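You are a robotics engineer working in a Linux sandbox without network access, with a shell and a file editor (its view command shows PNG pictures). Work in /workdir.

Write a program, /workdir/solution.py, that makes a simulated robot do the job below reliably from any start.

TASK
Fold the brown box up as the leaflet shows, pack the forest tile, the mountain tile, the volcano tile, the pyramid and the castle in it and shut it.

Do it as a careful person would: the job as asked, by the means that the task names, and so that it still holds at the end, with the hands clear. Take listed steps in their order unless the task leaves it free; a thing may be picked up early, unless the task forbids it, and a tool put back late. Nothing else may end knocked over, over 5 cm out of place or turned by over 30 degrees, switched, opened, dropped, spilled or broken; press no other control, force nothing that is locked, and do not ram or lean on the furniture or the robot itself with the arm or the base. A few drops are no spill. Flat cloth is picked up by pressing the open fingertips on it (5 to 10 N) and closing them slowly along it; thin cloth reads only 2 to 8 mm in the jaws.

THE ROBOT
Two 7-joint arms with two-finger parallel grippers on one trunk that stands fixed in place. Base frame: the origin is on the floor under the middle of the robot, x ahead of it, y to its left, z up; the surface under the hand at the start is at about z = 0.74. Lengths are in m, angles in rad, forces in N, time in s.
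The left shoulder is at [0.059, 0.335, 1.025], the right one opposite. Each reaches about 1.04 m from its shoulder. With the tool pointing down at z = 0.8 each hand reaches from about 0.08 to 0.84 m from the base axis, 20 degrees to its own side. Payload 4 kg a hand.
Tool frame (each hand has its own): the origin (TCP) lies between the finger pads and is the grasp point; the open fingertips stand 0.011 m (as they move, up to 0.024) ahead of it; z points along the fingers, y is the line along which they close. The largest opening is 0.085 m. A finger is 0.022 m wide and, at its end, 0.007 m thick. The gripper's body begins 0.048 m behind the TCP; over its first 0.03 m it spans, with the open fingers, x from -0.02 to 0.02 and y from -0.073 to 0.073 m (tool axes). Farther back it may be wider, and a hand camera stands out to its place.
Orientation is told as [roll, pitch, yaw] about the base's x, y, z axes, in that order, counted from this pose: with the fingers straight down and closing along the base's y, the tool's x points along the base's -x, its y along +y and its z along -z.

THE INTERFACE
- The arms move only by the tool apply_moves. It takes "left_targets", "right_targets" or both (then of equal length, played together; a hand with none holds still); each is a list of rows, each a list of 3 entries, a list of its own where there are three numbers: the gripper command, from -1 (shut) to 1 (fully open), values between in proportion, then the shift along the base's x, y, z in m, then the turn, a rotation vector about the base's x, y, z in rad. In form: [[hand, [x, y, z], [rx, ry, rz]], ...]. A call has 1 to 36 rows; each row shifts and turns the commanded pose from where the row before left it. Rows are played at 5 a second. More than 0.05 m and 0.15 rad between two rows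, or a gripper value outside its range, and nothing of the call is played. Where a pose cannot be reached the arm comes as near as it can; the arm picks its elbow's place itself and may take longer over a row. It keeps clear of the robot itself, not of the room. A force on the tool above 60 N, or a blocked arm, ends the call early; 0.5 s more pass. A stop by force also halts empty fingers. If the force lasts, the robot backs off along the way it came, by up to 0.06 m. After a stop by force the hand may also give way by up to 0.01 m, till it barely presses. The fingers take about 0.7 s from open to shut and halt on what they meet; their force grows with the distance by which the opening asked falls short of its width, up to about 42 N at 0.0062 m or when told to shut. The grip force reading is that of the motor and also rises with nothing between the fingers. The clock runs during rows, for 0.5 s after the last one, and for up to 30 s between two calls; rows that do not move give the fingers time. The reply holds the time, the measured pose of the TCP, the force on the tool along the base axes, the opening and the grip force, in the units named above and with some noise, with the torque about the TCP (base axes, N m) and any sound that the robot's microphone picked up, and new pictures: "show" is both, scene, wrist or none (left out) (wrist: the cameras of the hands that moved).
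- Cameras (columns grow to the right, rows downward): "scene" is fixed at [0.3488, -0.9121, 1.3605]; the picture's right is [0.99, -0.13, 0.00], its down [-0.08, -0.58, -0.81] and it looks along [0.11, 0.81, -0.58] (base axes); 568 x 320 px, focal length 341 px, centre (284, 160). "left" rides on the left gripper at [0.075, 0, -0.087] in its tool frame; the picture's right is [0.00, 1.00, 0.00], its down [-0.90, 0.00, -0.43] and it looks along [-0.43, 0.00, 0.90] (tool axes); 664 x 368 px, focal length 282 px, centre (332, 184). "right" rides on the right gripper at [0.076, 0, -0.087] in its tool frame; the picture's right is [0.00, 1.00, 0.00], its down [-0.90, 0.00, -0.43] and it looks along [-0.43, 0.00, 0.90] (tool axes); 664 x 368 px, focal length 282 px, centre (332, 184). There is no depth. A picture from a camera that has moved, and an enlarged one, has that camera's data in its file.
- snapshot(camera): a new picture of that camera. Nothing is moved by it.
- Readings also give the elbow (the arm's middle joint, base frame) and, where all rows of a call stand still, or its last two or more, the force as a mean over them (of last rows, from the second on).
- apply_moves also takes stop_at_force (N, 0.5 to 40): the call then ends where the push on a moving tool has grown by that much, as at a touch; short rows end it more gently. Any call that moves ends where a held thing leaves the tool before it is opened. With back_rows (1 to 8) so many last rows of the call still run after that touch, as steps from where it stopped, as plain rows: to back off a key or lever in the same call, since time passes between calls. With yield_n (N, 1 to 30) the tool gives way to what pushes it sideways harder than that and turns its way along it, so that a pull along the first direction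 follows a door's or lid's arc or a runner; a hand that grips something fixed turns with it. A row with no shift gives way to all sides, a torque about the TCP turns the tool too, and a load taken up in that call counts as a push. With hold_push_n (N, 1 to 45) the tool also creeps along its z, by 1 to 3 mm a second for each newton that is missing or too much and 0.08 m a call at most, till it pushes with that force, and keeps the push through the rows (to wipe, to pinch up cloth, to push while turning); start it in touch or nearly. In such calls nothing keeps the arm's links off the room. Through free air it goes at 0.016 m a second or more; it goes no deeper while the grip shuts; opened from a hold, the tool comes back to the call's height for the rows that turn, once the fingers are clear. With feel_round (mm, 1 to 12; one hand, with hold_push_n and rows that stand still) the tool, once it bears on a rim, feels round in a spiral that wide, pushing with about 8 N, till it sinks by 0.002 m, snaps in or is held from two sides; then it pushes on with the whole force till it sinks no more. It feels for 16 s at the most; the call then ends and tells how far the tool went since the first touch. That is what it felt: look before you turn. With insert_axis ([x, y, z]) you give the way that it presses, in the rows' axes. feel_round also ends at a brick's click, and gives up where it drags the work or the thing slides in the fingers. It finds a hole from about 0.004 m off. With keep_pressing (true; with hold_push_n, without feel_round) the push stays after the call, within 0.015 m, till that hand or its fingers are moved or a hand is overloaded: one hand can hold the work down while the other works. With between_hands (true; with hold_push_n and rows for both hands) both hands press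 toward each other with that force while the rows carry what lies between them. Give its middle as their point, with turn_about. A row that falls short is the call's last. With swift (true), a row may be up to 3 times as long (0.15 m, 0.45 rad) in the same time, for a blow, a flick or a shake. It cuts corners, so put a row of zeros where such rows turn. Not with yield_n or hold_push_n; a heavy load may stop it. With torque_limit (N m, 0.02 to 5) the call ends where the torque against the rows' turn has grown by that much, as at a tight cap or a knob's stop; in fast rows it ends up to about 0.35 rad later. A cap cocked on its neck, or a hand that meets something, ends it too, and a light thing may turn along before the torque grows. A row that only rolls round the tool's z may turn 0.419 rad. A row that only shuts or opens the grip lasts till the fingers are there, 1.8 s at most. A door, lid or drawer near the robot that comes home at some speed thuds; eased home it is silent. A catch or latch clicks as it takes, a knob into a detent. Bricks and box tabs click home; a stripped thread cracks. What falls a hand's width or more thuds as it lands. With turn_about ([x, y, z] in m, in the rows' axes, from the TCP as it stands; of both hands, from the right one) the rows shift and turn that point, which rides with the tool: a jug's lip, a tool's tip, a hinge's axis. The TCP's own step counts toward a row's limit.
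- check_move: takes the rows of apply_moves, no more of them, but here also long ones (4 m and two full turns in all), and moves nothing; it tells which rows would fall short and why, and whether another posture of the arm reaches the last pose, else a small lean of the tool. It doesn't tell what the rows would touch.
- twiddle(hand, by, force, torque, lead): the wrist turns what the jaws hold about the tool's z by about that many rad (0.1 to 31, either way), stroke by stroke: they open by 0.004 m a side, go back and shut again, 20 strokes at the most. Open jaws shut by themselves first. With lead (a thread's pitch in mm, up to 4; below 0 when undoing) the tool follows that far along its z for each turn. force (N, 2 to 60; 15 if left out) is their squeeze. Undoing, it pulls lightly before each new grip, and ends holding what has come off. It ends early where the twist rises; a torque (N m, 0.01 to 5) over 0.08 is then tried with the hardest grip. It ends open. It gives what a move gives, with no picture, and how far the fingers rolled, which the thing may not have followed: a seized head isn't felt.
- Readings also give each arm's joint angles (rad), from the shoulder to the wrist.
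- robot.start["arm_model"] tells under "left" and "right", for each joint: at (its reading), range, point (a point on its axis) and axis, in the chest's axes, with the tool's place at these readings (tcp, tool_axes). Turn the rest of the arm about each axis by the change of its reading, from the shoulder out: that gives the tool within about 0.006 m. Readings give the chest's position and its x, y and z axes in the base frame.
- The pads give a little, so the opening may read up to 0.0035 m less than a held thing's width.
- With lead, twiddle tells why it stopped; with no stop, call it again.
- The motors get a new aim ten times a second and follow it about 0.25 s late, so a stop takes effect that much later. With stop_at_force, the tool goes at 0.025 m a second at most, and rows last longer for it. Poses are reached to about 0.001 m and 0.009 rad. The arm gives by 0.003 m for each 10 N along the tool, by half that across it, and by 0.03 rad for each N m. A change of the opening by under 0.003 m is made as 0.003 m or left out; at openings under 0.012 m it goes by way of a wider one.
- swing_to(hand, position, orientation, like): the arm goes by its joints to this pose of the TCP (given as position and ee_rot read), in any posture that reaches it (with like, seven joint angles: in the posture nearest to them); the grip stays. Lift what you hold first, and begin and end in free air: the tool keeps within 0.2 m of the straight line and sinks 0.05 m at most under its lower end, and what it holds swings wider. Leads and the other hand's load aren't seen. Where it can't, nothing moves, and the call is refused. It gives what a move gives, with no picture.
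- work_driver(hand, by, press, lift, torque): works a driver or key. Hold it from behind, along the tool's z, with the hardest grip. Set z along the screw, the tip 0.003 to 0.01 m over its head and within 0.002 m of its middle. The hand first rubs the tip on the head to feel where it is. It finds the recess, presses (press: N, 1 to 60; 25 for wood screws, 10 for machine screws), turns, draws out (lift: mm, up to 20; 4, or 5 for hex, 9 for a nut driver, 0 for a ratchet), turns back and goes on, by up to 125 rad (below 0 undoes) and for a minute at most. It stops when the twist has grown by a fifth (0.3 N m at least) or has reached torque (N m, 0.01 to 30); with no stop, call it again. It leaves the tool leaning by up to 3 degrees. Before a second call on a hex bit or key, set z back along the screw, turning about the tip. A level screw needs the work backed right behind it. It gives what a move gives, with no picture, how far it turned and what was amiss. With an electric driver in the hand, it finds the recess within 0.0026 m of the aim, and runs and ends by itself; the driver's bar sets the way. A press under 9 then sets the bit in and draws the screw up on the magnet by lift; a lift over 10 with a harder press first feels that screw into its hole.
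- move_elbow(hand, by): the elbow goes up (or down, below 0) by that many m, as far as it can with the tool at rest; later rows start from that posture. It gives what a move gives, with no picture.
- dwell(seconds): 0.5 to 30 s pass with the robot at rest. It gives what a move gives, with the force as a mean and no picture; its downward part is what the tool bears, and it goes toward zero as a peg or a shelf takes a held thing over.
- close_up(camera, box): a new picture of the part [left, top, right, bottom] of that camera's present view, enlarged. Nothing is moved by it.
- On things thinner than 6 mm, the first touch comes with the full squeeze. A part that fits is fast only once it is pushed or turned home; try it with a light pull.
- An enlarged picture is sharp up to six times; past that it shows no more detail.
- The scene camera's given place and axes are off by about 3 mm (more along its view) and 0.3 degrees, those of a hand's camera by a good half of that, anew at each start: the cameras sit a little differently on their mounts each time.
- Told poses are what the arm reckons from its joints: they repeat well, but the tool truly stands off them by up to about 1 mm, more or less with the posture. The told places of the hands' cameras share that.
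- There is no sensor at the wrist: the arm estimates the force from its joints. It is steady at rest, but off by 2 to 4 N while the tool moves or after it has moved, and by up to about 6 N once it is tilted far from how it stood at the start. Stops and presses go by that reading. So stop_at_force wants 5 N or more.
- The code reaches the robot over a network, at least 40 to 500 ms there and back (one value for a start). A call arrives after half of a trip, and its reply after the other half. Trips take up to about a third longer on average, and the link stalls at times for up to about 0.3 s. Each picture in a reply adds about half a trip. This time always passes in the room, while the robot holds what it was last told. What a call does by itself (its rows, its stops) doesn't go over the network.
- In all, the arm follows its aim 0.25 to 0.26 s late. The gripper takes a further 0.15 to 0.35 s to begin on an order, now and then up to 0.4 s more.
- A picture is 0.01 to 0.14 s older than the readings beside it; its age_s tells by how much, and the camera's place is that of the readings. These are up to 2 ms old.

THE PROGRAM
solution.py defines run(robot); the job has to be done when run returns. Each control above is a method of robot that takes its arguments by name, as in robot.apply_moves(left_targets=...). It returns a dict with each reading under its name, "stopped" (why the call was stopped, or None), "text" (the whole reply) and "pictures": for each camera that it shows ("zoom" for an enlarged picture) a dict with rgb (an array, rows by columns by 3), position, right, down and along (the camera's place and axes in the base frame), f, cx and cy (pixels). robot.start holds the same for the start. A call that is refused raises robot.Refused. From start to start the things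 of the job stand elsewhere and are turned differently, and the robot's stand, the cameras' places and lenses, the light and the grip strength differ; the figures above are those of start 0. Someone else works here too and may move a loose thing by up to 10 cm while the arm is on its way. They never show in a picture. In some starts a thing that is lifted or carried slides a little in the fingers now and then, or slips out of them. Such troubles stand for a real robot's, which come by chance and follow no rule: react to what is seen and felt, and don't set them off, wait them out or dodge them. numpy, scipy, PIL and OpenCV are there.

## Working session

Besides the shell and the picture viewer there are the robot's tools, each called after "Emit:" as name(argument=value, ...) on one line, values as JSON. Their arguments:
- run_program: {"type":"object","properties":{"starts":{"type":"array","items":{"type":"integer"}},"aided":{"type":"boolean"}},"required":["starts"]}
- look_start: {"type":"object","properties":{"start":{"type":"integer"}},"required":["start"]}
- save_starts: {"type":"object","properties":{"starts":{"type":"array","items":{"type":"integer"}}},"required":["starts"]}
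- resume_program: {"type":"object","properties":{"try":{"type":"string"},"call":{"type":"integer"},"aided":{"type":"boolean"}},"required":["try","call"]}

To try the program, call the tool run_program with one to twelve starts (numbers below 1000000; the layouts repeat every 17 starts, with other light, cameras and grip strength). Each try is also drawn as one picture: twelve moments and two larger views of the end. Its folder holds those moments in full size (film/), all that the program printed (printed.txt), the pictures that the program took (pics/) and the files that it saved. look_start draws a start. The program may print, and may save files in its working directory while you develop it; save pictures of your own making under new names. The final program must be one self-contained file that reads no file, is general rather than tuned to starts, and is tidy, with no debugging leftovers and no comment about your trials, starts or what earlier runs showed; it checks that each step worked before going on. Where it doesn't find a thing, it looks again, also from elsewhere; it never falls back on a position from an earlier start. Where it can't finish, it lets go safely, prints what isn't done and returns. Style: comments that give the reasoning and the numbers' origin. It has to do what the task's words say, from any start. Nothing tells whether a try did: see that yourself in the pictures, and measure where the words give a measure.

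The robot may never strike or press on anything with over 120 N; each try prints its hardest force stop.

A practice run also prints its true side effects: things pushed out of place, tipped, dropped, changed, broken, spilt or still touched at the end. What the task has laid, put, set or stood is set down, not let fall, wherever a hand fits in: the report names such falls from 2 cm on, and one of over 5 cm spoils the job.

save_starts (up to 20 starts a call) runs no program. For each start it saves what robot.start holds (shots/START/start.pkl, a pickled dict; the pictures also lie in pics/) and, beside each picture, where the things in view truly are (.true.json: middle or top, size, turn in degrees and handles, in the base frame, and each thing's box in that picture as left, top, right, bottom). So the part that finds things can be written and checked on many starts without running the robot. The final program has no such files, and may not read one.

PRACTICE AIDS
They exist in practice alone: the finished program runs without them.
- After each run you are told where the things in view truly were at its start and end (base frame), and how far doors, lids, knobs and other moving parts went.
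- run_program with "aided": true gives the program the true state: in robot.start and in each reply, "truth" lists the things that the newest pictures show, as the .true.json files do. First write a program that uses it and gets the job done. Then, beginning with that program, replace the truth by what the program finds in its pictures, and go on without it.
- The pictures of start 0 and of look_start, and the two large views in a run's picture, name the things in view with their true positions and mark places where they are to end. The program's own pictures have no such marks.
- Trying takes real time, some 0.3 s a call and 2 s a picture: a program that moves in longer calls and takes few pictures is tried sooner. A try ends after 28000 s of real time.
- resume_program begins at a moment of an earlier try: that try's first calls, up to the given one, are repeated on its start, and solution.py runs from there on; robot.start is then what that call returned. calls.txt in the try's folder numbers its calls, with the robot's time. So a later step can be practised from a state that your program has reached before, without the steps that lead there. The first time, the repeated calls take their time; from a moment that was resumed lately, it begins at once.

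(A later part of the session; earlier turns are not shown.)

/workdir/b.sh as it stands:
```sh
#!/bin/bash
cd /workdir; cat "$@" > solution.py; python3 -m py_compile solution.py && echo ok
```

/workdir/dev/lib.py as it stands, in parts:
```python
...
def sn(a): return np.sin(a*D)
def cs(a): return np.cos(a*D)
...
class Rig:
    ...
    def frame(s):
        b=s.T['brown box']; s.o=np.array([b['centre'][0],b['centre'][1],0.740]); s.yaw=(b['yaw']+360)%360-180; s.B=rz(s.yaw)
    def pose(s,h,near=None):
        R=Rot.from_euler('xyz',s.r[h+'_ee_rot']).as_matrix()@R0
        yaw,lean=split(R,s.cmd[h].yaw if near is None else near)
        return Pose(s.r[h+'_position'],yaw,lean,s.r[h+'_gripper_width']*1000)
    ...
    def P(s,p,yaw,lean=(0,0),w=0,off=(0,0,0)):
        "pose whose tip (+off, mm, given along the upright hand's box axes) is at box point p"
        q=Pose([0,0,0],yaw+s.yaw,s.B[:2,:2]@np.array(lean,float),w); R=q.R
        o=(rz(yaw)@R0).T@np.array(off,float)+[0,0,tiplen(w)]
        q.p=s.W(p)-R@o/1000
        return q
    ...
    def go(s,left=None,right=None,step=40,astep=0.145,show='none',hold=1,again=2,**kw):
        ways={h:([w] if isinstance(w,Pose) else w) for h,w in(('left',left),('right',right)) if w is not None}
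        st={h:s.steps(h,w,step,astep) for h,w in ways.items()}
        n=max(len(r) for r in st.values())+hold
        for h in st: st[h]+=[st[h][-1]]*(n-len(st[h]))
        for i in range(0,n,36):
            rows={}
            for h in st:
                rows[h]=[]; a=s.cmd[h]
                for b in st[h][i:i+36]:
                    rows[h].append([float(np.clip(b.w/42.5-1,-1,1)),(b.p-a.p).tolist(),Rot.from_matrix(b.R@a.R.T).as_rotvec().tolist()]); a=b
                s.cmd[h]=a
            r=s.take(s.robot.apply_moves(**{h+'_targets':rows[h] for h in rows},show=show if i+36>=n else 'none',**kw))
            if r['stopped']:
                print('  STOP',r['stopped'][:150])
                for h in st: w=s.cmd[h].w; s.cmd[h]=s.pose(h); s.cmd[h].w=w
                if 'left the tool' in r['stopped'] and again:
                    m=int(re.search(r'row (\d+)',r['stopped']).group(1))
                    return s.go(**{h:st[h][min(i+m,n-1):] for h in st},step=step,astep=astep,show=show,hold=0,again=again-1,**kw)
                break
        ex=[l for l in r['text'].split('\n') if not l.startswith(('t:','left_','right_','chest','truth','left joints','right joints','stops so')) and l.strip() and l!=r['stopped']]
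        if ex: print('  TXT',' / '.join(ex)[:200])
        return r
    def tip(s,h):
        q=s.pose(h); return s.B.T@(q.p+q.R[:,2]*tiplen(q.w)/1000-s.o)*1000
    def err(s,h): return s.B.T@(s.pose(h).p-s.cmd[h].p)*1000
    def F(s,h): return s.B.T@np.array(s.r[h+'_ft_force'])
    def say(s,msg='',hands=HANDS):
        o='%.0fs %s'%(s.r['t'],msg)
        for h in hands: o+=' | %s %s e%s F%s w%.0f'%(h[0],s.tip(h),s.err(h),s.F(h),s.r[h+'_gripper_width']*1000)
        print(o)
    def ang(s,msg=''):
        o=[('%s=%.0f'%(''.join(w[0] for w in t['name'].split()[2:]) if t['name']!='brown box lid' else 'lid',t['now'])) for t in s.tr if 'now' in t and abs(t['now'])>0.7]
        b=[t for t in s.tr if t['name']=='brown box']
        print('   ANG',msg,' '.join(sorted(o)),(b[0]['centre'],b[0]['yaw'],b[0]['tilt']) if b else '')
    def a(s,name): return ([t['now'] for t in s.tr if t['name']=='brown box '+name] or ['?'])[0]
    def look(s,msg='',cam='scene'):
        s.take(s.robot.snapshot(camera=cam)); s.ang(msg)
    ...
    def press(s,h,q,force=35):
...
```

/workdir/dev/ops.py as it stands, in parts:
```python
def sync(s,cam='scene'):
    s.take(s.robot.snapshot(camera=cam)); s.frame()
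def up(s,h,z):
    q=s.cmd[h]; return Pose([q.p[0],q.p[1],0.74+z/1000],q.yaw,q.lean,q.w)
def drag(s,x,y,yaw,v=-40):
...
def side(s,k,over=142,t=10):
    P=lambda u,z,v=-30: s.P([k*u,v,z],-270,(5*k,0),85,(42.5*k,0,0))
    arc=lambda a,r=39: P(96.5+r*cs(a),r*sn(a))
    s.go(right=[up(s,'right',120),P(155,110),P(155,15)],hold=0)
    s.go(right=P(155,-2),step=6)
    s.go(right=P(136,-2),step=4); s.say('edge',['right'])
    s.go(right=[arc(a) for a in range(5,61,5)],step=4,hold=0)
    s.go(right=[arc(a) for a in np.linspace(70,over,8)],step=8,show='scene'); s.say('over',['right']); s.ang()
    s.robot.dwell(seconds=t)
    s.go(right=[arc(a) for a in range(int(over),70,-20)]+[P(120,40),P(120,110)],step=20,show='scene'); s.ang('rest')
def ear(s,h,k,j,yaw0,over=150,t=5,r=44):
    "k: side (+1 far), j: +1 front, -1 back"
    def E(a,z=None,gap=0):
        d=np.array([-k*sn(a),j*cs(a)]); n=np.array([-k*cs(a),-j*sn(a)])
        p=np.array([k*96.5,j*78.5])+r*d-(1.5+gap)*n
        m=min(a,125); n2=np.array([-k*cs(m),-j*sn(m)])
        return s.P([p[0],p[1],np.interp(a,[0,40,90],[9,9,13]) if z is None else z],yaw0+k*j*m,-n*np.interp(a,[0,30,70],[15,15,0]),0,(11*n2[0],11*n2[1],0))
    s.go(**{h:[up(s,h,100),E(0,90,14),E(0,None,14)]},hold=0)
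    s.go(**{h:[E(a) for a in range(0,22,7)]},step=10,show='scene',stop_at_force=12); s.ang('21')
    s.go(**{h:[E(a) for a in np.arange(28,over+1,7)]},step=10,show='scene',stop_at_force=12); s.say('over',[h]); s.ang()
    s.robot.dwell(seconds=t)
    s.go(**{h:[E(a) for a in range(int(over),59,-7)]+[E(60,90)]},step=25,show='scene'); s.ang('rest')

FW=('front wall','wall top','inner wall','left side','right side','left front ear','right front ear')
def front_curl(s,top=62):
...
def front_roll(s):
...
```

Emit:
resume_program(try="023_start0", call=68, aided=true)

```text
start 0: the program ran to its end; ended at 236 s after 8 calls; force stops 0; side effects: tile box is still touched; picture: runs/024_start0/film.png
truly, at the start (base frame, m): brown box middle [0.485, -0.185, 0.741], turned -180.0 degrees; forest tile middle [0.307, 0.087, 0.756], turned -167.0 degrees; brown box inside top [0.485, -0.186, 0.743], turned -180.0 degrees; mountain tile middle [0.39, 0.106, 0.756], turned -167.0 degrees; volcano tile middle [0.473, 0.124, 0.756], turned -167.0 degrees; pyramid middle [0.329, 0.174, 0.756], turned -167.0 degrees; castle middle [0.417, 0.193, 0.756], turned -167.0 degrees; brown box front wall middle [0.485, -0.078, 0.741], turned to -0.0 degrees (shut 90.0, open 0.0); brown box wall top middle [0.485, -0.051, 0.741], turned to -0.0 degrees (shut 90.0, open 0.0); flannel middle [0.576, 0.35, 0.756], its own corners [[0.692, 0.4, 0.741], [0.628, 0.317, 0.741], [0.498, 0.281, 0.741], [0.502, 0.431, 0.741]], 33% lying open; brown box right front ear middle [0.364, -0.078, 0.741], turned to -0.0 degrees (shut 90.0, open 0.0); brown box inner wall middle [0.485, -0.023, 0.741], turned to -0.0 degrees (shut 90.0, open 0.0); brown box right side middle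 [0.364, -0.185, 0.741], turned to 0.0 degrees (shut 90.0, open 0.0); tile board middle [0.382, 0.145, 0.743], turned -77.0 degrees; brown box left front ear middle [0.606, -0.077, 0.741], turned to -0.0 degrees (shut 90.0, open 0.0); brown box left side middle [0.606, -0.184, 0.741], turned to 0.0 degrees (shut 90.0, open 0.0)
truly, at the end (base frame, m): brown box middle [0.43, -0.192, 0.741], turned -179.0 degrees; forest tile middle [0.307, 0.087, 0.756], turned -167.0 degrees; brown box inside top [0.43, -0.194, 0.743], turned -179.0 degrees; mountain tile middle [0.39, 0.106, 0.756], turned -167.0 degrees; volcano tile middle [0.473, 0.124, 0.756], turned -167.0 degrees; pyramid middle [0.329, 0.174, 0.756], turned -167.0 degrees; brown box back wall middle [0.431, -0.298, 0.741], turned to 0.3 degrees (shut 90.0, open 0.0); brown box inner wall middle [0.429, -0.04, 0.778], turned to 17.7 degrees (shut 90.0, open 0.0); brown box right back ear middle [0.356, -0.272, 0.771], turned to 86.9 degrees (shut 90.0, open 0.0); brown box left back ear middle [0.508, -0.272, 0.772], turned to 84.8 degrees (shut 90.0, open 0.0); brown box wall top middle [0.429, -0.061, 0.761], turned to 2.1 degrees (shut 90.0, open 0.0); brown box front wall middle [0.429, -0.087, 0.75], turned to 21.1 degrees (shut 90.0, open 0.0); brown box right side middle [0.328, -0.193, 0.766], turned to 77.4 degrees (shut 90.0, open 0.0); brown box left side middle [0.533, -0.191, 0.765], turned to 74.7 degrees (shut 90.0, open 0.0); brown box right front ear middle [0.356, -0.109, 0.772], turned to 79.6 degrees (shut 90.0, open 0.0); brown box left front ear middle [0.505, -0.107, 0.773], turned to 77.4 degrees (shut 90.0, open 0.0)
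truly, parts that move: brown box front wall turns from 90 (shut) to 0 (open) degrees: -0 at the start, -0.2 to 48.4 on the way, 21.1 at the end; brown box wall top turns from 90 (shut) to 0 (open) degrees: -0 at the start, -0 to 14.4 on the way, 2.1 at the end; brown box right front ear turns from 90 (shut) to 0 (open) degrees: -0 at the start, -0 to 79.7 on the way, 79.6 at the end; brown box inner wall turns from 90 (shut) to 0 (open) degrees: -0 at the start, -0 to 40.7 on the way, 17.7 at the end; brown box right side turns from 90 (shut) to 0 (open) degrees: 0 at the start, 0 to 77.5 on the way, 77.4 at the end; brown box left front ear turns from 90 (shut) to 0 (open) degrees: -0 at the start, -0 to 77.5 on the way, 77.4 at the end; brown box left side turns from 90 (shut) to 0 (open) degrees: 0 at the start, 0 to 74.7 on the way, 74.7 at the end; brown box back wall turns from 90 (shut) to 0 (open) degrees: 0.3 at the start, 0.2 to 0.3 on the way, 0.3 at the end
start [48.4, 11.5, 33.9, 74.7, 77.4, 77.5, 79.6]
back [21.2, 2.2, 17.7, 74.7, 77.4, 77.5, 79.6]
up [21.2, 2.2, 17.7, 74.7, 77.4, 77.5, 79.6]
held [21.2, 2.2, 17.7, 74.7, 77.4, 77.5, 79.6]
back [21.2, 2.2, 17.7, 74.7, 77.4, 77.5, 79.6]
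later [21.1, 2.1, 17.7, 74.7, 77.4, 77.4, 79.6]
```

```bash
cd /workdir && cat > dev/e5.py <<'EOF'
def run(robot):
    s=Rig(robot); sync(s)
    pr=lambda m: print(m,[s.a(n) for n in FW])
    B=lambda v,z,l,w=50,o=7: s.P([0,v,z],0,(0,l),w,(0,-w/2-o,0))
    s.cmd['left'].w=50
    pr('start')
    for v,z in ((64,82),(55,79),(40,66)):
        s.go(left=[B(110,75,12),B(82,84,15),B(v,z,15)],step=15,show='scene'); pr('up')
        robot.dwell(seconds=5); sync(s); pr('held')
        s.go(left=[B(82,86,15),B(140,70,12)],step=15,show='scene'); pr('back')
    robot.dwell(seconds=20); sync(s); pr('later')
EOF
./b.sh dev/lib.py dev/ops.py dev/e5.py
```

```text
ok
```

Emit:
resume_program(try="023_start0", call=69, aided=true)

```text
start 0: the program ran to its end; ended at 258 s after 15 calls; force stops 0; side effects: tile box is still touched; picture: runs/025_start0/film.png
truly, at the start (base frame, m): brown box middle [0.485, -0.185, 0.741], turned -180.0 degrees; forest tile middle [0.307, 0.087, 0.756], turned -167.0 degrees; brown box inside top [0.485, -0.186, 0.743], turned -180.0 degrees; mountain tile middle [0.39, 0.106, 0.756], turned -167.0 degrees; volcano tile middle [0.473, 0.124, 0.756], turned -167.0 degrees; pyramid middle [0.329, 0.174, 0.756], turned -167.0 degrees; castle middle [0.417, 0.193, 0.756], turned -167.0 degrees; brown box front wall middle [0.485, -0.078, 0.741], turned to -0.0 degrees (shut 90.0, open 0.0); brown box wall top middle [0.485, -0.051, 0.741], turned to -0.0 degrees (shut 90.0, open 0.0); flannel middle [0.576, 0.35, 0.756], its own corners [[0.692, 0.4, 0.741], [0.628, 0.317, 0.741], [0.498, 0.281, 0.741], [0.502, 0.431, 0.741]], 33% lying open; brown box right front ear middle [0.364, -0.078, 0.741], turned to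 -0.0 degrees (shut 90.0, open 0.0); brown box inner wall middle [0.485, -0.023, 0.741], turned to -0.0 degrees (shut 90.0, open 0.0); brown box right side middle [0.364, -0.185, 0.741], turned to 0.0 degrees (shut 90.0, open 0.0); tile board middle [0.382, 0.145, 0.743], turned -77.0 degrees; brown box left front ear middle [0.606, -0.077, 0.741], turned to -0.0 degrees (shut 90.0, open 0.0); brown box left side middle [0.606, -0.184, 0.741], turned to 0.0 degrees (shut 90.0, open 0.0)
truly, at the end (base frame, m): brown box middle [0.43, -0.192, 0.741], turned -179.0 degrees; forest tile middle [0.307, 0.087, 0.756], turned -167.0 degrees; brown box inside top [0.43, -0.194, 0.743], turned -179.0 degrees; mountain tile middle [0.39, 0.106, 0.756], turned -167.0 degrees; volcano tile middle [0.473, 0.124, 0.756], turned -167.0 degrees; pyramid middle [0.329, 0.174, 0.756], turned -167.0 degrees; brown box back wall middle [0.431, -0.298, 0.741], turned to 0.3 degrees (shut 90.0, open 0.0); brown box inner wall middle [0.429, -0.072, 0.81], turned to 18.3 degrees (shut 90.0, open 0.0); brown box wall top middle [0.429, -0.08, 0.784], turned to 3.5 degrees (shut 90.0, open 0.0); brown box right back ear middle [0.354, -0.272, 0.773], turned to 86.9 degrees (shut 90.0, open 0.0); brown box left back ear middle [0.509, -0.272, 0.773], turned to 84.8 degrees (shut 90.0, open 0.0); brown box front wall middle [0.429, -0.096, 0.762], turned to 54.1 degrees (shut 90.0, open 0.0); brown box right side middle [0.327, -0.193, 0.765], turned to 73.1 degrees (shut 90.0, open 0.0); brown box left side middle [0.534, -0.191, 0.765], turned to 72.5 degrees (shut 90.0, open 0.0); brown box right front ear middle [0.353, -0.109, 0.773], turned to 79.6 degrees (shut 90.0, open 0.0);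 brown box left front ear middle [0.506, -0.107, 0.773], turned to 77.5 degrees (shut 90.0, open 0.0)
truly, parts that move: brown box front wall turns from 90 (shut) to 0 (open) degrees: -0 at the start, -0 to 95.6 on the way, 54.1 at the end; brown box wall top turns from 90 (shut) to 0 (open) degrees: -0 at the start, -0 to 14.2 on the way, 3.5 at the end; brown box right front ear turns from 90 (shut) to 0 (open) degrees: -0 at the start, -0 to 115.7 on the way, 79.6 at the end; brown box inner wall turns from 90 (shut) to 0 (open) degrees: -0 at the start, -0 to 37.7 on the way, 18.3 at the end; brown box right side turns from 90 (shut) to 0 (open) degrees: 0 at the start, 0 to 77.4 on the way, 73.1 at the end; brown box left front ear turns from 90 (shut) to 0 (open) degrees: -0 at the start, -0 to 112.1 on the way, 77.5 at the end; brown box left side turns from 90 (shut) to 0 (open) degrees: 0 at the start, 0 to 74.7 on the way, 72.5 at the end; brown box back wall turns from 90 (shut) to 0 (open) degrees: 0.3 at the start, 0.3 to 0.3 on the way, 0.3 at the end
start [74.7, 9.7, 30.9, 74.5, 76.6, 84.6, 85.2]
up [90.9, 6.8, 24.8, 74.6, 76.3, 92.2, 92.1]
held [90.9, 6.8, 24.8, 74.6, 76.3, 92.2, 92.1]
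back [50.8, 2.6, 18.2, 74.6, 76.3, 77.5, 79.7]
up [94.1, 8.8, 27.1, 74.4, 75.8, 104.7, 106.3]
held [94.0, 8.8, 27.1, 74.3, 75.7, 104.3, 105.8]
back [53.5, 2.6, 18.2, 74.3, 75.6, 77.5, 79.7]
up [95.6, 14.2, 37.6, 73.5, 74.9, 112.1, 115.7]
held [95.2, 14.2, 37.7, 72.7, 73.3, 107.2, 108.7]
back [54.2, 3.6, 18.4, 72.5, 73.1, 77.5, 79.7]
later [54.1, 3.5, 18.3, 72.5, 73.1, 77.5, 79.6]
```

```bash
cd /workdir && python3 - <<'EOF'
s=open('dev/ops.py').read()
s=s.replace("np.interp(a,[0,30,70],[15,15,0])","np.interp(a,[0,40,100],[20,20,8])")
s=s.replace("""    s.go(**{h:[E(a) for a in range(0,22,7)]},step=10,show='scene',stop_at_force=12); s.ang('21')
    s.go(**{h:[E(a) for a in np.arange(28,over+1,7)]},step=10,show='scene',stop_at_force=12); s.say('over',[h]); s.ang()
""","""    s.go(**{h:[E(a) for a in np.linspace(0,over,22)]},step=10,show='scene',stop_at_force=12); s.ang('over')
""")
s=s.replace("s.go(right=P(136,-2),step=4); s.say('edge',['right'])","s.go(right=P(136,-2),step=4)")
open('dev/ops.py','w').write(s)
EOF
cat > dev/e3.py <<'EOF'
def run(robot):
    s=Rig(robot); s.frame()
    drag(s,0.39,-0.2,0)
    H=lambda z: s.P([0,50,z],90,(0,35),0,(0,11,0))
    s.go(left=[H(200),H(30)],right=s.P([-100,-60,150],-270,(0,0),85))
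    s.press('left',H(3))
    side(s,-1,157,12); s.frame(); side(s,1,157,12); s.frame()
    ear(s,'right',1,-1,-180,148); ear(s,'right',-1,-1,-180,148)
    s.go(left=s.P([0,80,120],90,(0,35),0),right=s.P([0,-60,120],-180,(0,-25),0),step=20)
    sync(s)
    s.go(left=s.P([60,140,120],0,(0,0),0))
    s.press('right',s.P([0,-55,3],-180,(0,-25),0,(0,-7,0))); sync(s)
    ear(s,'left',1,1,0,over=142,t=2); s.frame()
    ear(s,'left',-1,1,180,over=142,t=2); s.frame()
    front_curl(s)
EOF
./b.sh dev/lib.py dev/ops.py dev/e3.py
```

```text
ok
```

Emit:
run_program(starts=[0], aided=true)

```text
start 0: the program ran to its end; ended at 194 s after 58 calls; force stops 1, the hardest at 60 N; side effects: none; picture: runs/026_start0/film.png
truly, at the start (base frame, m): brown box middle [0.485, -0.185, 0.741], turned -180.0 degrees; forest tile middle [0.307, 0.087, 0.756], turned -167.0 degrees; brown box inside top [0.485, -0.186, 0.743], turned -180.0 degrees; mountain tile middle [0.39, 0.106, 0.756], turned -167.0 degrees; volcano tile middle [0.473, 0.124, 0.756], turned -167.0 degrees; pyramid middle [0.329, 0.174, 0.756], turned -167.0 degrees; castle middle [0.417, 0.193, 0.756], turned -167.0 degrees; brown box front wall middle [0.485, -0.078, 0.741], turned to -0.0 degrees (shut 90.0, open 0.0); brown box wall top middle [0.485, -0.051, 0.741], turned to -0.0 degrees (shut 90.0, open 0.0); flannel middle [0.576, 0.35, 0.756], its own corners [[0.692, 0.4, 0.741], [0.628, 0.317, 0.741], [0.498, 0.281, 0.741], [0.502, 0.431, 0.741]], 33% lying open; brown box right front ear middle [0.364, -0.078, 0.741], turned to -0.0 degrees (shut 90.0, open 0.0); brown box inner wall middle [0.485, -0.023, 0.741], turned to -0.0 degrees (shut 90.0, open 0.0); brown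 box right side middle [0.364, -0.185, 0.741], turned to 0.0 degrees (shut 90.0, open 0.0); tile board middle [0.382, 0.145, 0.743], turned -77.0 degrees; brown box left front ear middle [0.606, -0.077, 0.741], turned to -0.0 degrees (shut 90.0, open 0.0); brown box left side middle [0.606, -0.184, 0.741], turned to 0.0 degrees (shut 90.0, open 0.0)
truly, at the end (base frame, m): brown box middle [0.42, -0.232, 0.741], turned -174.0 degrees; forest tile middle [0.307, 0.087, 0.756], turned -167.0 degrees; brown box inside top [0.42, -0.233, 0.743], turned -174.0 degrees; mountain tile middle [0.39, 0.106, 0.756], turned -167.0 degrees; volcano tile middle [0.473, 0.124, 0.756], turned -167.0 degrees; pyramid middle [0.329, 0.174, 0.756], turned -167.0 degrees; castle middle [0.417, 0.193, 0.756], turned -167.0 degrees; brown box inner wall middle [0.403, -0.071, 0.742], turned to -0.0 degrees (shut 90.0, open 0.0); brown box left side middle [0.522, -0.221, 0.765], turned to 76.0 degrees (shut 90.0, open 0.0); brown box left back ear middle [0.504, -0.303, 0.772], turned to 87.2 degrees (shut 90.0, open 0.0); brown box wall top middle [0.406, -0.098, 0.742], turned to 0.0 degrees (shut 90.0, open 0.0); brown box front wall middle [0.409, -0.126, 0.742], turned to 0.0 degrees (shut 90.0, open 0.0); brown box back wall middle [0.431, -0.337, 0.741], turned to -0.0 degrees (shut 90.0, open 0.0); brown box right front ear middle [0.304, -0.137, 0.766], turned to -14.3 degrees (shut 90.0, open 0.0); brown box left front ear middle [0.514, -0.114, 0.764], turned to -7.8 degrees (shut 90.0, open 0.0); brown box right side middle [0.323, -0.242, 0.766], turned to 87.1 degrees (shut 90.0, open 0.0)
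truly, parts that move: brown box front wall turns from 90 (shut) to 0 (open) degrees: -0 at the start, -0 to 1 on the way, 0 at the end; brown box wall top turns from 90 (shut) to 0 (open) degrees: -0 at the start, -0 to -0 on the way, 0 at the end; brown box right front ear turns from 90 (shut) to 0 (open) degrees: -0 at the start, -39.2 to 0.3 on the way, -14.3 at the end; brown box inner wall turns from 90 (shut) to 0 (open) degrees: -0 at the start, -0 to -0 on the way, -0 at the end; brown box right side turns from 90 (shut) to 0 (open) degrees: 0 at the start, 0 to 149.4 on the way, 87.1 at the end; brown box left front ear turns from 90 (shut) to 0 (open) degrees: -0 at the start, -24.1 to 0.3 on the way, -7.8 at the end; brown box left side turns from 90 (shut) to 0 (open) degrees: 0 at the start, 0 to 144.8 on the way, 76 at the end; brown box back wall turns from 90 (shut) to 0 (open) degrees: -0 at the start, -0.2 to 0.1 on the way, -0 at the end
12s pressed | r [  2.1 -40.7   2.1] e[ 2.1 -0.7  9.1] F[-4.4 -3.4 21.2] w86
15s dragged | r [  8.9 -39.3   1.1] e[8.6 0.6 8.1] F[ 5.3 -1.4 17.8] w86
  STOP stopped in row 3 (right hand): the held thing left the tool; the commanded pose is now the measured one
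   ANG   ([0.418, -0.198, 0.741], -179.0, 0)
29s press | l [-0.  40.8  8.8] e[ 4.9 -5.5 20.3] F[ 5.6 -0.5 32.6] w0
41s over | r [-23.4 -29.6  23.4] e[-4.9  0.3  4.5] F[-8.9 -2.2 15.6] w86
   ANG  rbe=-20 rfe=-20 rs=144 ([0.422, -0.198, 0.741], -178.0, 0)
   ANG rest rbe=-18 rfe=-18 rs=89 ([0.422, -0.198, 0.741], -178.0, 0)
70s over | r [ 24.  -28.7  24.9] e[5.4 1.2 6. ] F[ 3.3  1.1 11.3] w86
   ANG  lbe=-12 lfe=-12 ls=141 rfe=-18 rs=89 ([0.418, -0.198, 0.741], -179.0, 0)
   ANG rest lbe=-10 lfe=-10 ls=86 rfe=-18 rs=89 ([0.418, -0.198, 0.741], -179.0, 0)
   ANG over lbe=149 lfe=-10 ls=79 rfe=-18 rs=89 ([0.418, -0.198, 0.741], -179.0, 0)
   ANG rest lbe=88 lfe=-10 ls=79 rfe=-18 rs=89 ([0.418, -0.198, 0.741], -179.0, 0)
  TXT right hand out of reach, approached as far as the arm can: row 8 (row 8: joint 4 at its end (1 is at the shoulder); short by 0.006 m and 0.035 rad)
   ANG over lbe=88 lfe=-10 ls=79 rfe=-18 rs=89 ([0.418, -0.198, 0.741], -179.0, 0)
   ANG rest lbe=88 lfe=-10 ls=79 rfe=-18 rs=89 ([0.418, -0.198, 0.741], -179.0, 0)
140s press | r [ 48.4 -45.1  42.4] e[49.5  2.3 77.7] F[-2.   1.7  0. ] w0
  STOP stopped in row 8 (left hand): the force on the tool passed its limit at 60 N (the readings are from after the stop); the commanded pose is now the mea
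   ANG over lbe=87 lfe=-8 ls=76 ([0.365, -0.221, 0.742], -163.0, 0)
   ANG rest lbe=87 lfe=-8 ls=76 ([0.364, -0.22, 0.742], -163.0, 0)
   ANG over lbe=87 lfe=-8 ls=76 rbe=-18 rfe=-14 rs=87 ([0.419, -0.223, 0.741], -174.0, 0)
   ANG rest lbe=87 lfe=-8 ls=76 rbe=-18 rfe=-14 rs=87 ([0.419, -0.222, 0.742], -174.0, 0)
20 [-0.8  1.2  0.7] [0.4 0.4 1. ] [0.0, 0.0, -0.0]
40 [ 1.6  0.8 -0.8] [0.3 0.7 1. ] [0.0, 0.0, -0.0]
62 [ 3.9  1.7 -0.4] [0.9 0.4 0.5] [0.0, 0.0, -0.0]
rest [0.0, 0.0, -0.0]
```

```bash
cd /workdir
python3 - <<'EOF'
s=open('dev/ops.py').read()
a=s.index('def ear'); b=s.index('FW=')
s=s[:a]+'''def ear(s,h,k,j,over=148,t=4,r=40,z=25):
    "k: side (+1 far), j: +1 front, -1 back"
    yaw0=(180-90*k) if h=='left' else (-180+90*k)
    def E(a,w,z=z):
        return s.P([k*(96.5-r*sn(a)),j*(78.5+r*cs(a)),z],yaw0+k*j*a,(0,0),w)
    s.go(**{h:[up(s,h,90),E(-5,44,75),E(-5,44)]},hold=0)
    s.go(**{h:E(0,0)},hold=3); s.say('pinch',[h])
    s.go(**{h:[E(a,0) for a in np.linspace(0,90,13)]},show='scene'); s.say('90',[h]); s.ang()
    s.go(**{h:[E(a,0) for a in np.linspace(90,over,9)]},show='scene'); s.say('over',[h]); s.ang()
    s.robot.dwell(seconds=t)
    s.go(**{h:[E(a,0) for a in np.linspace(over,86,9)]},hold=0)
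    s.go(**{h:E(86,30)},hold=3)
    s.go(**{h:E(86,30,75)},show='scene'); s.ang('rest')
'''+s[b:]
open('dev/ops.py','w').write(s)
s=open('dev/lib.py').read()
s=s.replace("            if r['stopped']:\n","            if 'out of reach' in r['text']: raise RuntimeError(r['text'][r['text'].index('out of reach')-12:][:250])\n            if r['stopped']:\n")
s=s.replace("print('  STOP',r['stopped'][:150])","print('  STOP',r['stopped'][:70])\n                if 'passed its limit' in r['stopped']: raise RuntimeError('force')")
open('dev/lib.py','w').write(s)
EOF
cat > dev/e3.py <<'EOF'
def run(robot):
    s=Rig(robot); sync(s)
    ear(s,'right',1,-1); s.frame(); ear(s,'right',-1,-1)
    s.go(left=s.P([0,80,120],90,(0,35),0),right=s.P([0,-60,120],-180,(0,-25),0),step=20)
    sync(s)
    s.go(left=s.P([60,140,120],90,(0,0),0))
    s.press('right',s.P([0,-55,3],-180,(0,-25),0,(0,-7,0))); sync(s)
    ear(s,'left',1,1,over=145,t=2); s.frame()
    ear(s,'left',-1,1,over=145,t=2); s.frame()
    front_curl(s)
EOF
./b.sh dev/lib.py dev/ops.py dev/e3.py; sed -n 18,30p runs/026_start0/calls.txt | tr '\n' ';'
```

```text
ok
18 54.2 s dwell;19 57.1 s apply_moves;20 59.7 s apply_moves;21 61.2 s apply_moves;22 63.1 s apply_moves;23 66.5 s apply_moves;24 70.4 s apply_moves;25 83.2 s dwell;26 86.1 s apply_moves;27 90.1 s apply_moves;28 96.7 s apply_moves;29 102.5 s dwell;30 106.8 s apply_moves;
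```

Emit:
resume_program(try="026_start0", call=26, aided=true)

```text
start 0: the program ran to its end; ended at 208 s after 49 calls; force stops 0; side effects: tile box is still touched; picture: runs/027_start0/film.png
truly, at the start (base frame, m): brown box middle [0.485, -0.185, 0.741], turned -180.0 degrees; forest tile middle [0.307, 0.087, 0.756], turned -167.0 degrees; brown box inside top [0.485, -0.186, 0.743], turned -180.0 degrees; mountain tile middle [0.39, 0.106, 0.756], turned -167.0 degrees; volcano tile middle [0.473, 0.124, 0.756], turned -167.0 degrees; pyramid middle [0.329, 0.174, 0.756], turned -167.0 degrees; castle middle [0.417, 0.193, 0.756], turned -167.0 degrees; brown box front wall middle [0.485, -0.078, 0.741], turned to -0.0 degrees (shut 90.0, open 0.0); brown box wall top middle [0.485, -0.051, 0.741], turned to -0.0 degrees (shut 90.0, open 0.0); flannel middle [0.576, 0.35, 0.756], its own corners [[0.692, 0.4, 0.741], [0.628, 0.317, 0.741], [0.498, 0.281, 0.741], [0.502, 0.431, 0.741]], 33% lying open; brown box right front ear middle [0.364, -0.078, 0.741], turned to -0.0 degrees (shut 90.0, open 0.0); brown box inner wall middle [0.485, -0.023, 0.741], turned to -0.0 degrees (shut 90.0, open 0.0); brown box right side middle [0.364, -0.185, 0.741], turned to 0.0 degrees (shut 90.0, open 0.0); tile board middle [0.382, 0.145, 0.743], turned -77.0 degrees; brown box left front ear middle [0.606, -0.077, 0.741], turned to -0.0 degrees (shut 90.0, open 0.0); brown box left side middle [0.606, -0.184, 0.741], turned to 0.0 degrees (shut 90.0, open 0.0)
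truly, at the end (base frame, m): brown box middle [0.406, -0.197, 0.741], turned -171.0 degrees; forest tile middle [0.307, 0.087, 0.756], turned -167.0 degrees; brown box inside top [0.406, -0.199, 0.743], turned -171.0 degrees; mountain tile middle [0.39, 0.106, 0.756], turned -167.0 degrees; volcano tile middle [0.473, 0.124, 0.756], turned -167.0 degrees; pyramid middle [0.329, 0.174, 0.756], turned -167.0 degrees; castle middle [0.417, 0.193, 0.756], turned -167.0 degrees; brown box inner wall middle [0.38, -0.038, 0.744], turned to 1.0 degrees (shut 90.0, open 0.0); brown box back wall middle [0.422, -0.302, 0.741], turned to 0.3 degrees (shut 90.0, open 0.0); brown box wall top middle [0.385, -0.065, 0.742], turned to 0.9 degrees (shut 90.0, open 0.0); brown box right back ear middle [0.35, -0.287, 0.766], turned to 85.8 degrees (shut 90.0, open 0.0); brown box front wall middle [0.389, -0.092, 0.742], turned to 1.0 degrees (shut 90.0, open 0.0); brown box left back ear middle [0.519, -0.261, 0.778], turned to 85.5 degrees (shut 90.0, open 0.0); brown box right side middle [0.31, -0.212, 0.766], turned to 88.7 degrees (shut 90.0, open 0.0); brown box right front ear middle [0.325, -0.126, 0.767], turned to 81.0 degrees (shut 90.0, open 0.0); brown box left side middle [0.521, -0.179, 0.755], turned to 34.0 degrees (shut 90.0, open 0.0)
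truly, parts that move: brown box front wall turns from 90 (shut) to 0 (open) degrees: -0 at the start, -0.1 to 1.1 on the way, 1 at the end; brown box wall top turns from 90 (shut) to 0 (open) degrees: -0 at the start, -0.1 to 6.7 on the way, 0.9 at the end; brown box right front ear turns from 90 (shut) to 0 (open) degrees: -0 at the start, -39.2 to 143 on the way, 81 at the end; brown box inner wall turns from 90 (shut) to 0 (open) degrees: -0 at the start, -0 to 7.1 on the way, 1 at the end; brown box right side turns from 90 (shut) to 0 (open) degrees: 0 at the start, 0 to 149.4 on the way, 88.7 at the end; brown box left front ear turns from 90 (shut) to 0 (open) degrees: -0 at the start, -24.1 to 0.3 on the way, -2.5 at the end; brown box left side turns from 90 (shut) to 0 (open) degrees: 0 at the start, 0 to 144.8 on the way, 34 at the end; brown box back wall turns from 90 (shut) to 0 (open) degrees: -0 at the start, -0 to 0.4 on the way, 0.3 at the end
94s pinch | r [  96.8 -118.3   26.1] e[0.3 0.3 1.1] F[-1.7 -2.  -0.6] w3
98s 90 | r [ 56.6 -78.   26.2] e[0.1 0.6 1.2] F[-2.3 -3.9 -1.3] w3
   ANG  lbe=90 lfe=-10 ls=90 rfe=-18 rs=89 ([0.418, -0.198, 0.741], -179.0, 0)
101s over | r [ 75.6 -44.3  26.2] e[0.4 0.2 1.2] F[-3.2 -0.  -2.3] w3
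   ANG  lbe=148 lfe=-10 ls=90 rfe=-18 rs=89 ([0.418, -0.198, 0.741], -179.0, 0)
   ANG rest lbe=86 lfe=-10 ls=86 rfe=-18 rs=89 ([0.418, -0.198, 0.741], -179.0, 0)
120s pinch | r [ -95.5 -117.    26.4] e[1.2 1.4 1.4] F[-3.9 -1.1 -2.8] w3
123s 90 | r [-56.5 -78.   26.2] e[0.3 0.7 1.1] F[-4.5 -2.6 -1.9] w3
   ANG  lfe=-10 ls=86 rbe=90 rfe=-18 rs=91 ([0.419, -0.198, 0.741], -179.0, 0)
126s over | r [-74.5 -44.8  26. ] e[ 0.9 -0.1  1. ] F[-3.3 -3.7 -0.1] w3
   ANG  lfe=-10 ls=86 rbe=148 rfe=-18 rs=91 ([0.419, -0.198, 0.741], -179.0, 0)
   ANG rest lfe=-10 ls=86 rbe=86 rfe=-18 rs=89 ([0.419, -0.198, 0.741], -179.0, 0)
150s press | r [  2.5 -48.    3.1] e[ 5.9  1.9 15.4] F[ 1.4  2.  31.8] w0
153s pinch | l [ 91.5 123.7   6.5] e[ -4.7   4.8 -18.5] F[1.3 0.4 0.7] w0
157s 90 | l [50.6 83.2  5.7] e[ -5.5   5.  -19.3] F[-0.7  0.5  0.1] w0
   ANG  fw=1 lbe=86 lfe=-2 ls=33 rbe=86 rs=89 ([0.404, -0.197, 0.741], -172.0, 0)
160s over | l [67.8 50.   5.4] e[ -5.8   4.8 -19.6] F[ 2.4 -1.  -1.7] w0
   ANG  fw=1 lbe=86 lfe=-2 ls=33 rbe=86 rs=89 ([0.404, -0.197, 0.741], -172.0, 0)
   ANG rest fw=1 lbe=86 lfe=-2 ls=33 rbe=86 rs=89 ([0.405, -0.197, 0.741], -172.0, 0)
174s pinch | l [-98.3 123.6   5.1] e[ -2.2   5.6 -20. ] F[ 6.5 -0.7  0.5] w3
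177s 90 | l [-52.5  80.4   6.4] e[  3.8   2.2 -18.7] F[10.7 -7.9 -0.3] w3
   ANG  fw=1 lbe=86 ls=34 rbe=86 rfe=88 rs=88 ([0.404, -0.196, 0.741], -171.0, 0)
180s over | l [-70.5  46.6   6.4] e[  3.    0.7 -18.7] F[10.8 -8.  -0.8] w4
   ANG  fw=1 lbe=86 ls=34 rbe=86 rfe=143 rs=88 ([0.403, -0.192, 0.741], -172.0, 0)
   ANG rest fw=1 lbe=86 ls=34 rbe=86 rfe=81 rs=89 ([0.403, -0.192, 0.741], -172.0, 0)
20 [-1.5  9.  15.9] [ -2.   12.  -13.9] [-0.0, -0.1, 0.2]
40 [ 3.2 11.4 -0.2] [ -2.5  16.1 -23.4] [0.6, 0.5, 0.5]
62 [ 0.9 20.9  3.1] [ -2.   21.5 -23.8] [-0.1, 6.7, 7.1]
rest [1.0, 0.9, 1.0]
```

```bash
cd /workdir
python3 - <<'EOF'
s=open('dev/lib.py').read()
s=s.replace("    def tip(s,h):","    def resync(s,h):\n        if np.linalg.norm(s.err(h))>3: w=s.cmd[h].w; s.cmd[h]=s.pose(h); s.cmd[h].w=w\n    def tip(s,h):")
open('dev/lib.py','w').write(s)
s=open('dev/ops.py').read()
s=s.replace("s.go(**{h:E(0,0)},hold=3); s.say('pinch',[h])","s.go(**{h:E(0,0)},hold=3)")
s=s.replace("""    s.go(**{h:[E(a,0) for a in np.linspace(0,90,13)]},show='scene'); s.say('90',[h]); s.ang()
    s.go(**{h:[E(a,0) for a in np.linspace(90,over,9)]},show='scene'); s.say('over',[h]); s.ang()
""","""    s.go(**{h:[E(a,0) for a in np.linspace(0,over,21)]}); s.say('over',[h])
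""")
open('dev/ops.py','w').write(s)
EOF
cat > dev/e3.py <<'EOF'
def run(robot):
    s=Rig(robot); sync(s)
    s.press('right',s.P([0,-55,3],-180,(0,-25),0,(0,-7,0))); sync(s)
    ear(s,'left',1,1,over=145,t=2); s.frame()
    ear(s,'left',-1,1,over=145,t=2); s.frame()
    front_curl(s); s.frame(); front_roll(s)
EOF
./b.sh dev/lib.py dev/ops.py dev/e3.py; sed -n 42,52p runs/027_start0/calls.txt | tr '\n' ';'
```

```text
ok
42 136.3 s apply_moves;43 137.6 s apply_moves;44 140.5 s apply_moves;45 140.8 s snapshot;46 142.8 s apply_moves;47 144.3 s apply_moves;48 145.8 s apply_moves;49 147.3 s apply_moves;50 148.4 s apply_moves;51 149.5 s apply_moves;52 149.7 s snapshot;
```

Emit:
resume_program(try="027_start0", call=46, aided=true)

```text
start 0: the program ran to its end; ended at 236 s after 44 calls; force stops 0; side effects: tile box is still touched; picture: runs/028_start0/film.png
truly, at the start (base frame, m): brown box middle [0.485, -0.185, 0.741], turned -180.0 degrees; forest tile middle [0.307, 0.087, 0.756], turned -167.0 degrees; brown box inside top [0.485, -0.186, 0.743], turned -180.0 degrees; mountain tile middle [0.39, 0.106, 0.756], turned -167.0 degrees; volcano tile middle [0.473, 0.124, 0.756], turned -167.0 degrees; pyramid middle [0.329, 0.174, 0.756], turned -167.0 degrees; castle middle [0.417, 0.193, 0.756], turned -167.0 degrees; brown box front wall middle [0.485, -0.078, 0.741], turned to -0.0 degrees (shut 90.0, open 0.0); brown box wall top middle [0.485, -0.051, 0.741], turned to -0.0 degrees (shut 90.0, open 0.0); flannel middle [0.576, 0.35, 0.756], its own corners [[0.692, 0.4, 0.741], [0.628, 0.317, 0.741], [0.498, 0.281, 0.741], [0.502, 0.431, 0.741]], 33% lying open; brown box right front ear middle [0.364, -0.078, 0.741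], turned to -0.0 degrees (shut 90.0, open 0.0); brown box inner wall middle [0.485, -0.023, 0.741], turned to -0.0 degrees (shut 90.0, open 0.0); brown box right side middle [0.364, -0.185, 0.741], turned to 0.0 degrees (shut 90.0, open 0.0); tile board middle [0.382, 0.145, 0.743], turned -77.0 degrees; brown box left front ear middle [0.606, -0.077, 0.741], turned to -0.0 degrees (shut 90.0, open 0.0); brown box left side middle [0.606, -0.184, 0.741], turned to 0.0 degrees (shut 90.0, open 0.0)
truly, at the end (base frame, m): brown box middle [0.416, -0.192, 0.741], turned -179.0 degrees; forest tile middle [0.307, 0.087, 0.756], turned -167.0 degrees; brown box inside top [0.416, -0.193, 0.743], turned -179.0 degrees; mountain tile middle [0.39, 0.106, 0.756], turned -167.0 degrees; volcano tile middle [0.473, 0.124, 0.756], turned -167.0 degrees; pyramid middle [0.329, 0.174, 0.756], turned -167.0 degrees; brown box back wall middle [0.418, -0.298, 0.741], turned to 0.0 degrees (shut 90.0, open 0.0); brown box inner wall middle [0.414, -0.099, 0.799], turned to 64.4 degrees (shut 90.0, open 0.0); brown box right back ear middle [0.348, -0.273, 0.767], turned to 85.9 degrees (shut 90.0, open 0.0); brown box left back ear middle [0.488, -0.27, 0.768], turned to 85.6 degrees (shut 90.0, open 0.0); brown box wall top middle [0.413, -0.079, 0.783], turned to 31.9 degrees (shut 90.0, open 0.0); brown box front wall middle [0.413, -0.095, 0.761], turned to 51.6 degrees (shut 90.0, open 0.0); brown box right side middle [0.318, -0.194, 0.766], turned to 87.9 degrees (shut 90.0, open 0.0); brown box left front ear middle [0.483, -0.109, 0.768], turned to 84.6 degrees (shut 90.0, open 0.0); brown box left side middle [0.514, -0.189, 0.766], turned to 86.5 degrees (shut 90.0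, open 0.0); brown box right front ear middle [0.346, -0.113, 0.767], turned to 85.7 degrees (shut 90.0, open 0.0)
truly, parts that move: brown box front wall turns from 90 (shut) to 0 (open) degrees: -0 at the start, -0.2 to 90.8 on the way, 51.6 at the end; brown box wall top turns from 90 (shut) to 0 (open) degrees: -0 at the start, -0 to 60.1 on the way, 31.9 at the end; brown box right front ear turns from 90 (shut) to 0 (open) degrees: -0 at the start, -18.2 to 145.4 on the way, 85.7 at the end; brown box inner wall turns from 90 (shut) to 0 (open) degrees: -0 at the start, -0 to 119.4 on the way, 64.4 at the end; brown box right side turns from 90 (shut) to 0 (open) degrees: 0 at the start, 0 to 90.7 on the way, 87.9 at the end; brown box left front ear turns from 90 (shut) to 0 (open) degrees: -0 at the start, -10.2 to 144.9 on the way, 84.6 at the end; brown box left side turns from 90 (shut) to 0 (open) degrees: 0 at the start, 0 to 90.2 on the way, 86.5 at the end; brown box left back ear turns from 90 (shut) to 0 (open) degrees: -10.2 at the start, -10.2 to 148 on the way, 85.6 at the end
150s press | r [ -0.1 -49.    3. ] e[ 2.6  0.5 14. ] F[-0.1  1.9 34.2] w0
160s over | l [73.2 45.8 25.1] e[-0.4  0.1  0.1] F[ 0.2 -0.1  1.5] w3
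   ANG rest lbe=86 lfe=83 ls=87 rbe=86 rfe=-18 rs=89 ([0.416, -0.192, 0.741], -179.0, 0)
180s over | l [-73.   42.8  25.7] e[ 0.4 -2.9  0.7] F[ 2.8 -2.4 -0.4] w3
   ANG rest lbe=86 lfe=83 ls=87 rbe=86 rfe=82 rs=89 ([0.416, -0.192, 0.741], -179.0, 0)
20 [ 2.5 14.1 -0.1] [ 1.3  8.3 -1.5] [1.7, '?', 5.1]
40 [ 1.7 15.9  3.3] [ 1.5 10.  -0.6] [2.0, '?', 12.6]
62 [-0.6 16.5 11. ] [1.5 7.7 3.9] [-0.2, '?', 36.6]
rest [0.6, '?', 14.7]
(171, 32, 4) [ 0.4  4.2 -0.3] [8.4, '?', 26.3, 86.6, 89.3, 82.8, 82.2]
(148, 57, 8) [ 0.4  3.6 -0.4] [22.9, 16.5, 33.7, 86.6, 89.3, 82.8, 82.2]
(120, 78, 12) [ 0.6  0.8 -0.3] [49.7, 14.3, 29.3, 85.7, 86.4, 83.5, 84.2]
(82, 86, 15) [2.5 2.  1.9] [76.4, 11.8, 25.1, 84.4, 85.4, 87.5, 87.7]
(55, 79, 15) [1.7 2.7 1.7] [90.6, 15.1, 29.9, 84.3, 85.4, 90.9, 90.6]
(34, 58, 15) [2.1 3.6 5. ] [90.7, '?', 37.1, 84.3, 85.4, 93.5, 92.6]
10 [2.2 2.3 6.8] 49 [90.8, '?', 37.1, 84.9, 85.3, 96.0, 96.7]
30 [1.1 5.1 9.8] 42 [90.7, '?', 63.5, 85.5, 85.6, 94.2, 94.3]
  STOP stopped in row 3 (left hand): the held thing left the tool; the comman
50 [-0.3  2.2  3.7] 35 [88.5, '?', 84.1, 86.4, 86.4, 89.9, 89.9]
70 [0.6 2.  4.1] 24 [88.8, '?', 101.3, 86.8, 86.8, 89.6, 89.6]
80 [1.3 3.  2.6] 15 [89.6, '?', 111.4, 87.4, 87.4, 89.7, 89.7]
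232s pinch | l [ 0.3 78.9 13.5] e[ 0.4  0.  -0.6] F[ 1.9 -1.2 -0.1] w9
[90.5, 60.1, 119.4, 87.8, 87.9, 90.0, '?']
   ANG end fw=52 iw=64 lbe=86 lfe=85 ls=86 rbe=86 rfe=86 rs=88 wt=32 ([0.416, -0.192, 0.741], -179.0, 0)
```

```bash
cd /workdir && tail -6 runs/028_start0/calls.txt | tr '\n' ';'
cat > dev/e5.py <<'EOF'
def run(robot):
    s=Rig(robot); sync(s)
    pr=lambda m: print(m,s.F('left'),s.F('right'),'%.1f %.1f'%(s.pose('left').w,s.r['left_gripper_force']),[s.a(n) for n in FW])
    s.go(right=s.P([0,-45,80],-180,(0,-25),0),step=15); s.resync('right'); s.cmd['left'].w=0
    T=lambda z: s.P([70,77,z],-180,(15,-20),0,(8,-5,0))
    s.go(right=[T(85),T(62)],step=25,show='both'); pr('over')
    for z in (54,50,46,42,38,34):
        s.go(right=T(z),step=3,show='wrist'); s.look(); pr(z); print(s.tip('right'))
        if 'click' in s.r['text']: break
    s.go(right=T(90),step=15)
    s.go(left=s.P([0,78.8,14],0,(0,0),40),hold=4); s.go(left=s.P([0,78.8,100],0,(0,0),40),show='both'); s.ang('end')
EOF
./b.sh dev/lib.py dev/ops.py dev/e5.py
```

```text
85 227.9 s apply_moves;86 229.3 s apply_moves;87 230.6 s apply_moves;88 232.4 s apply_moves;89 234.3 s apply_moves;90 235.8 s apply_moves;ok
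```

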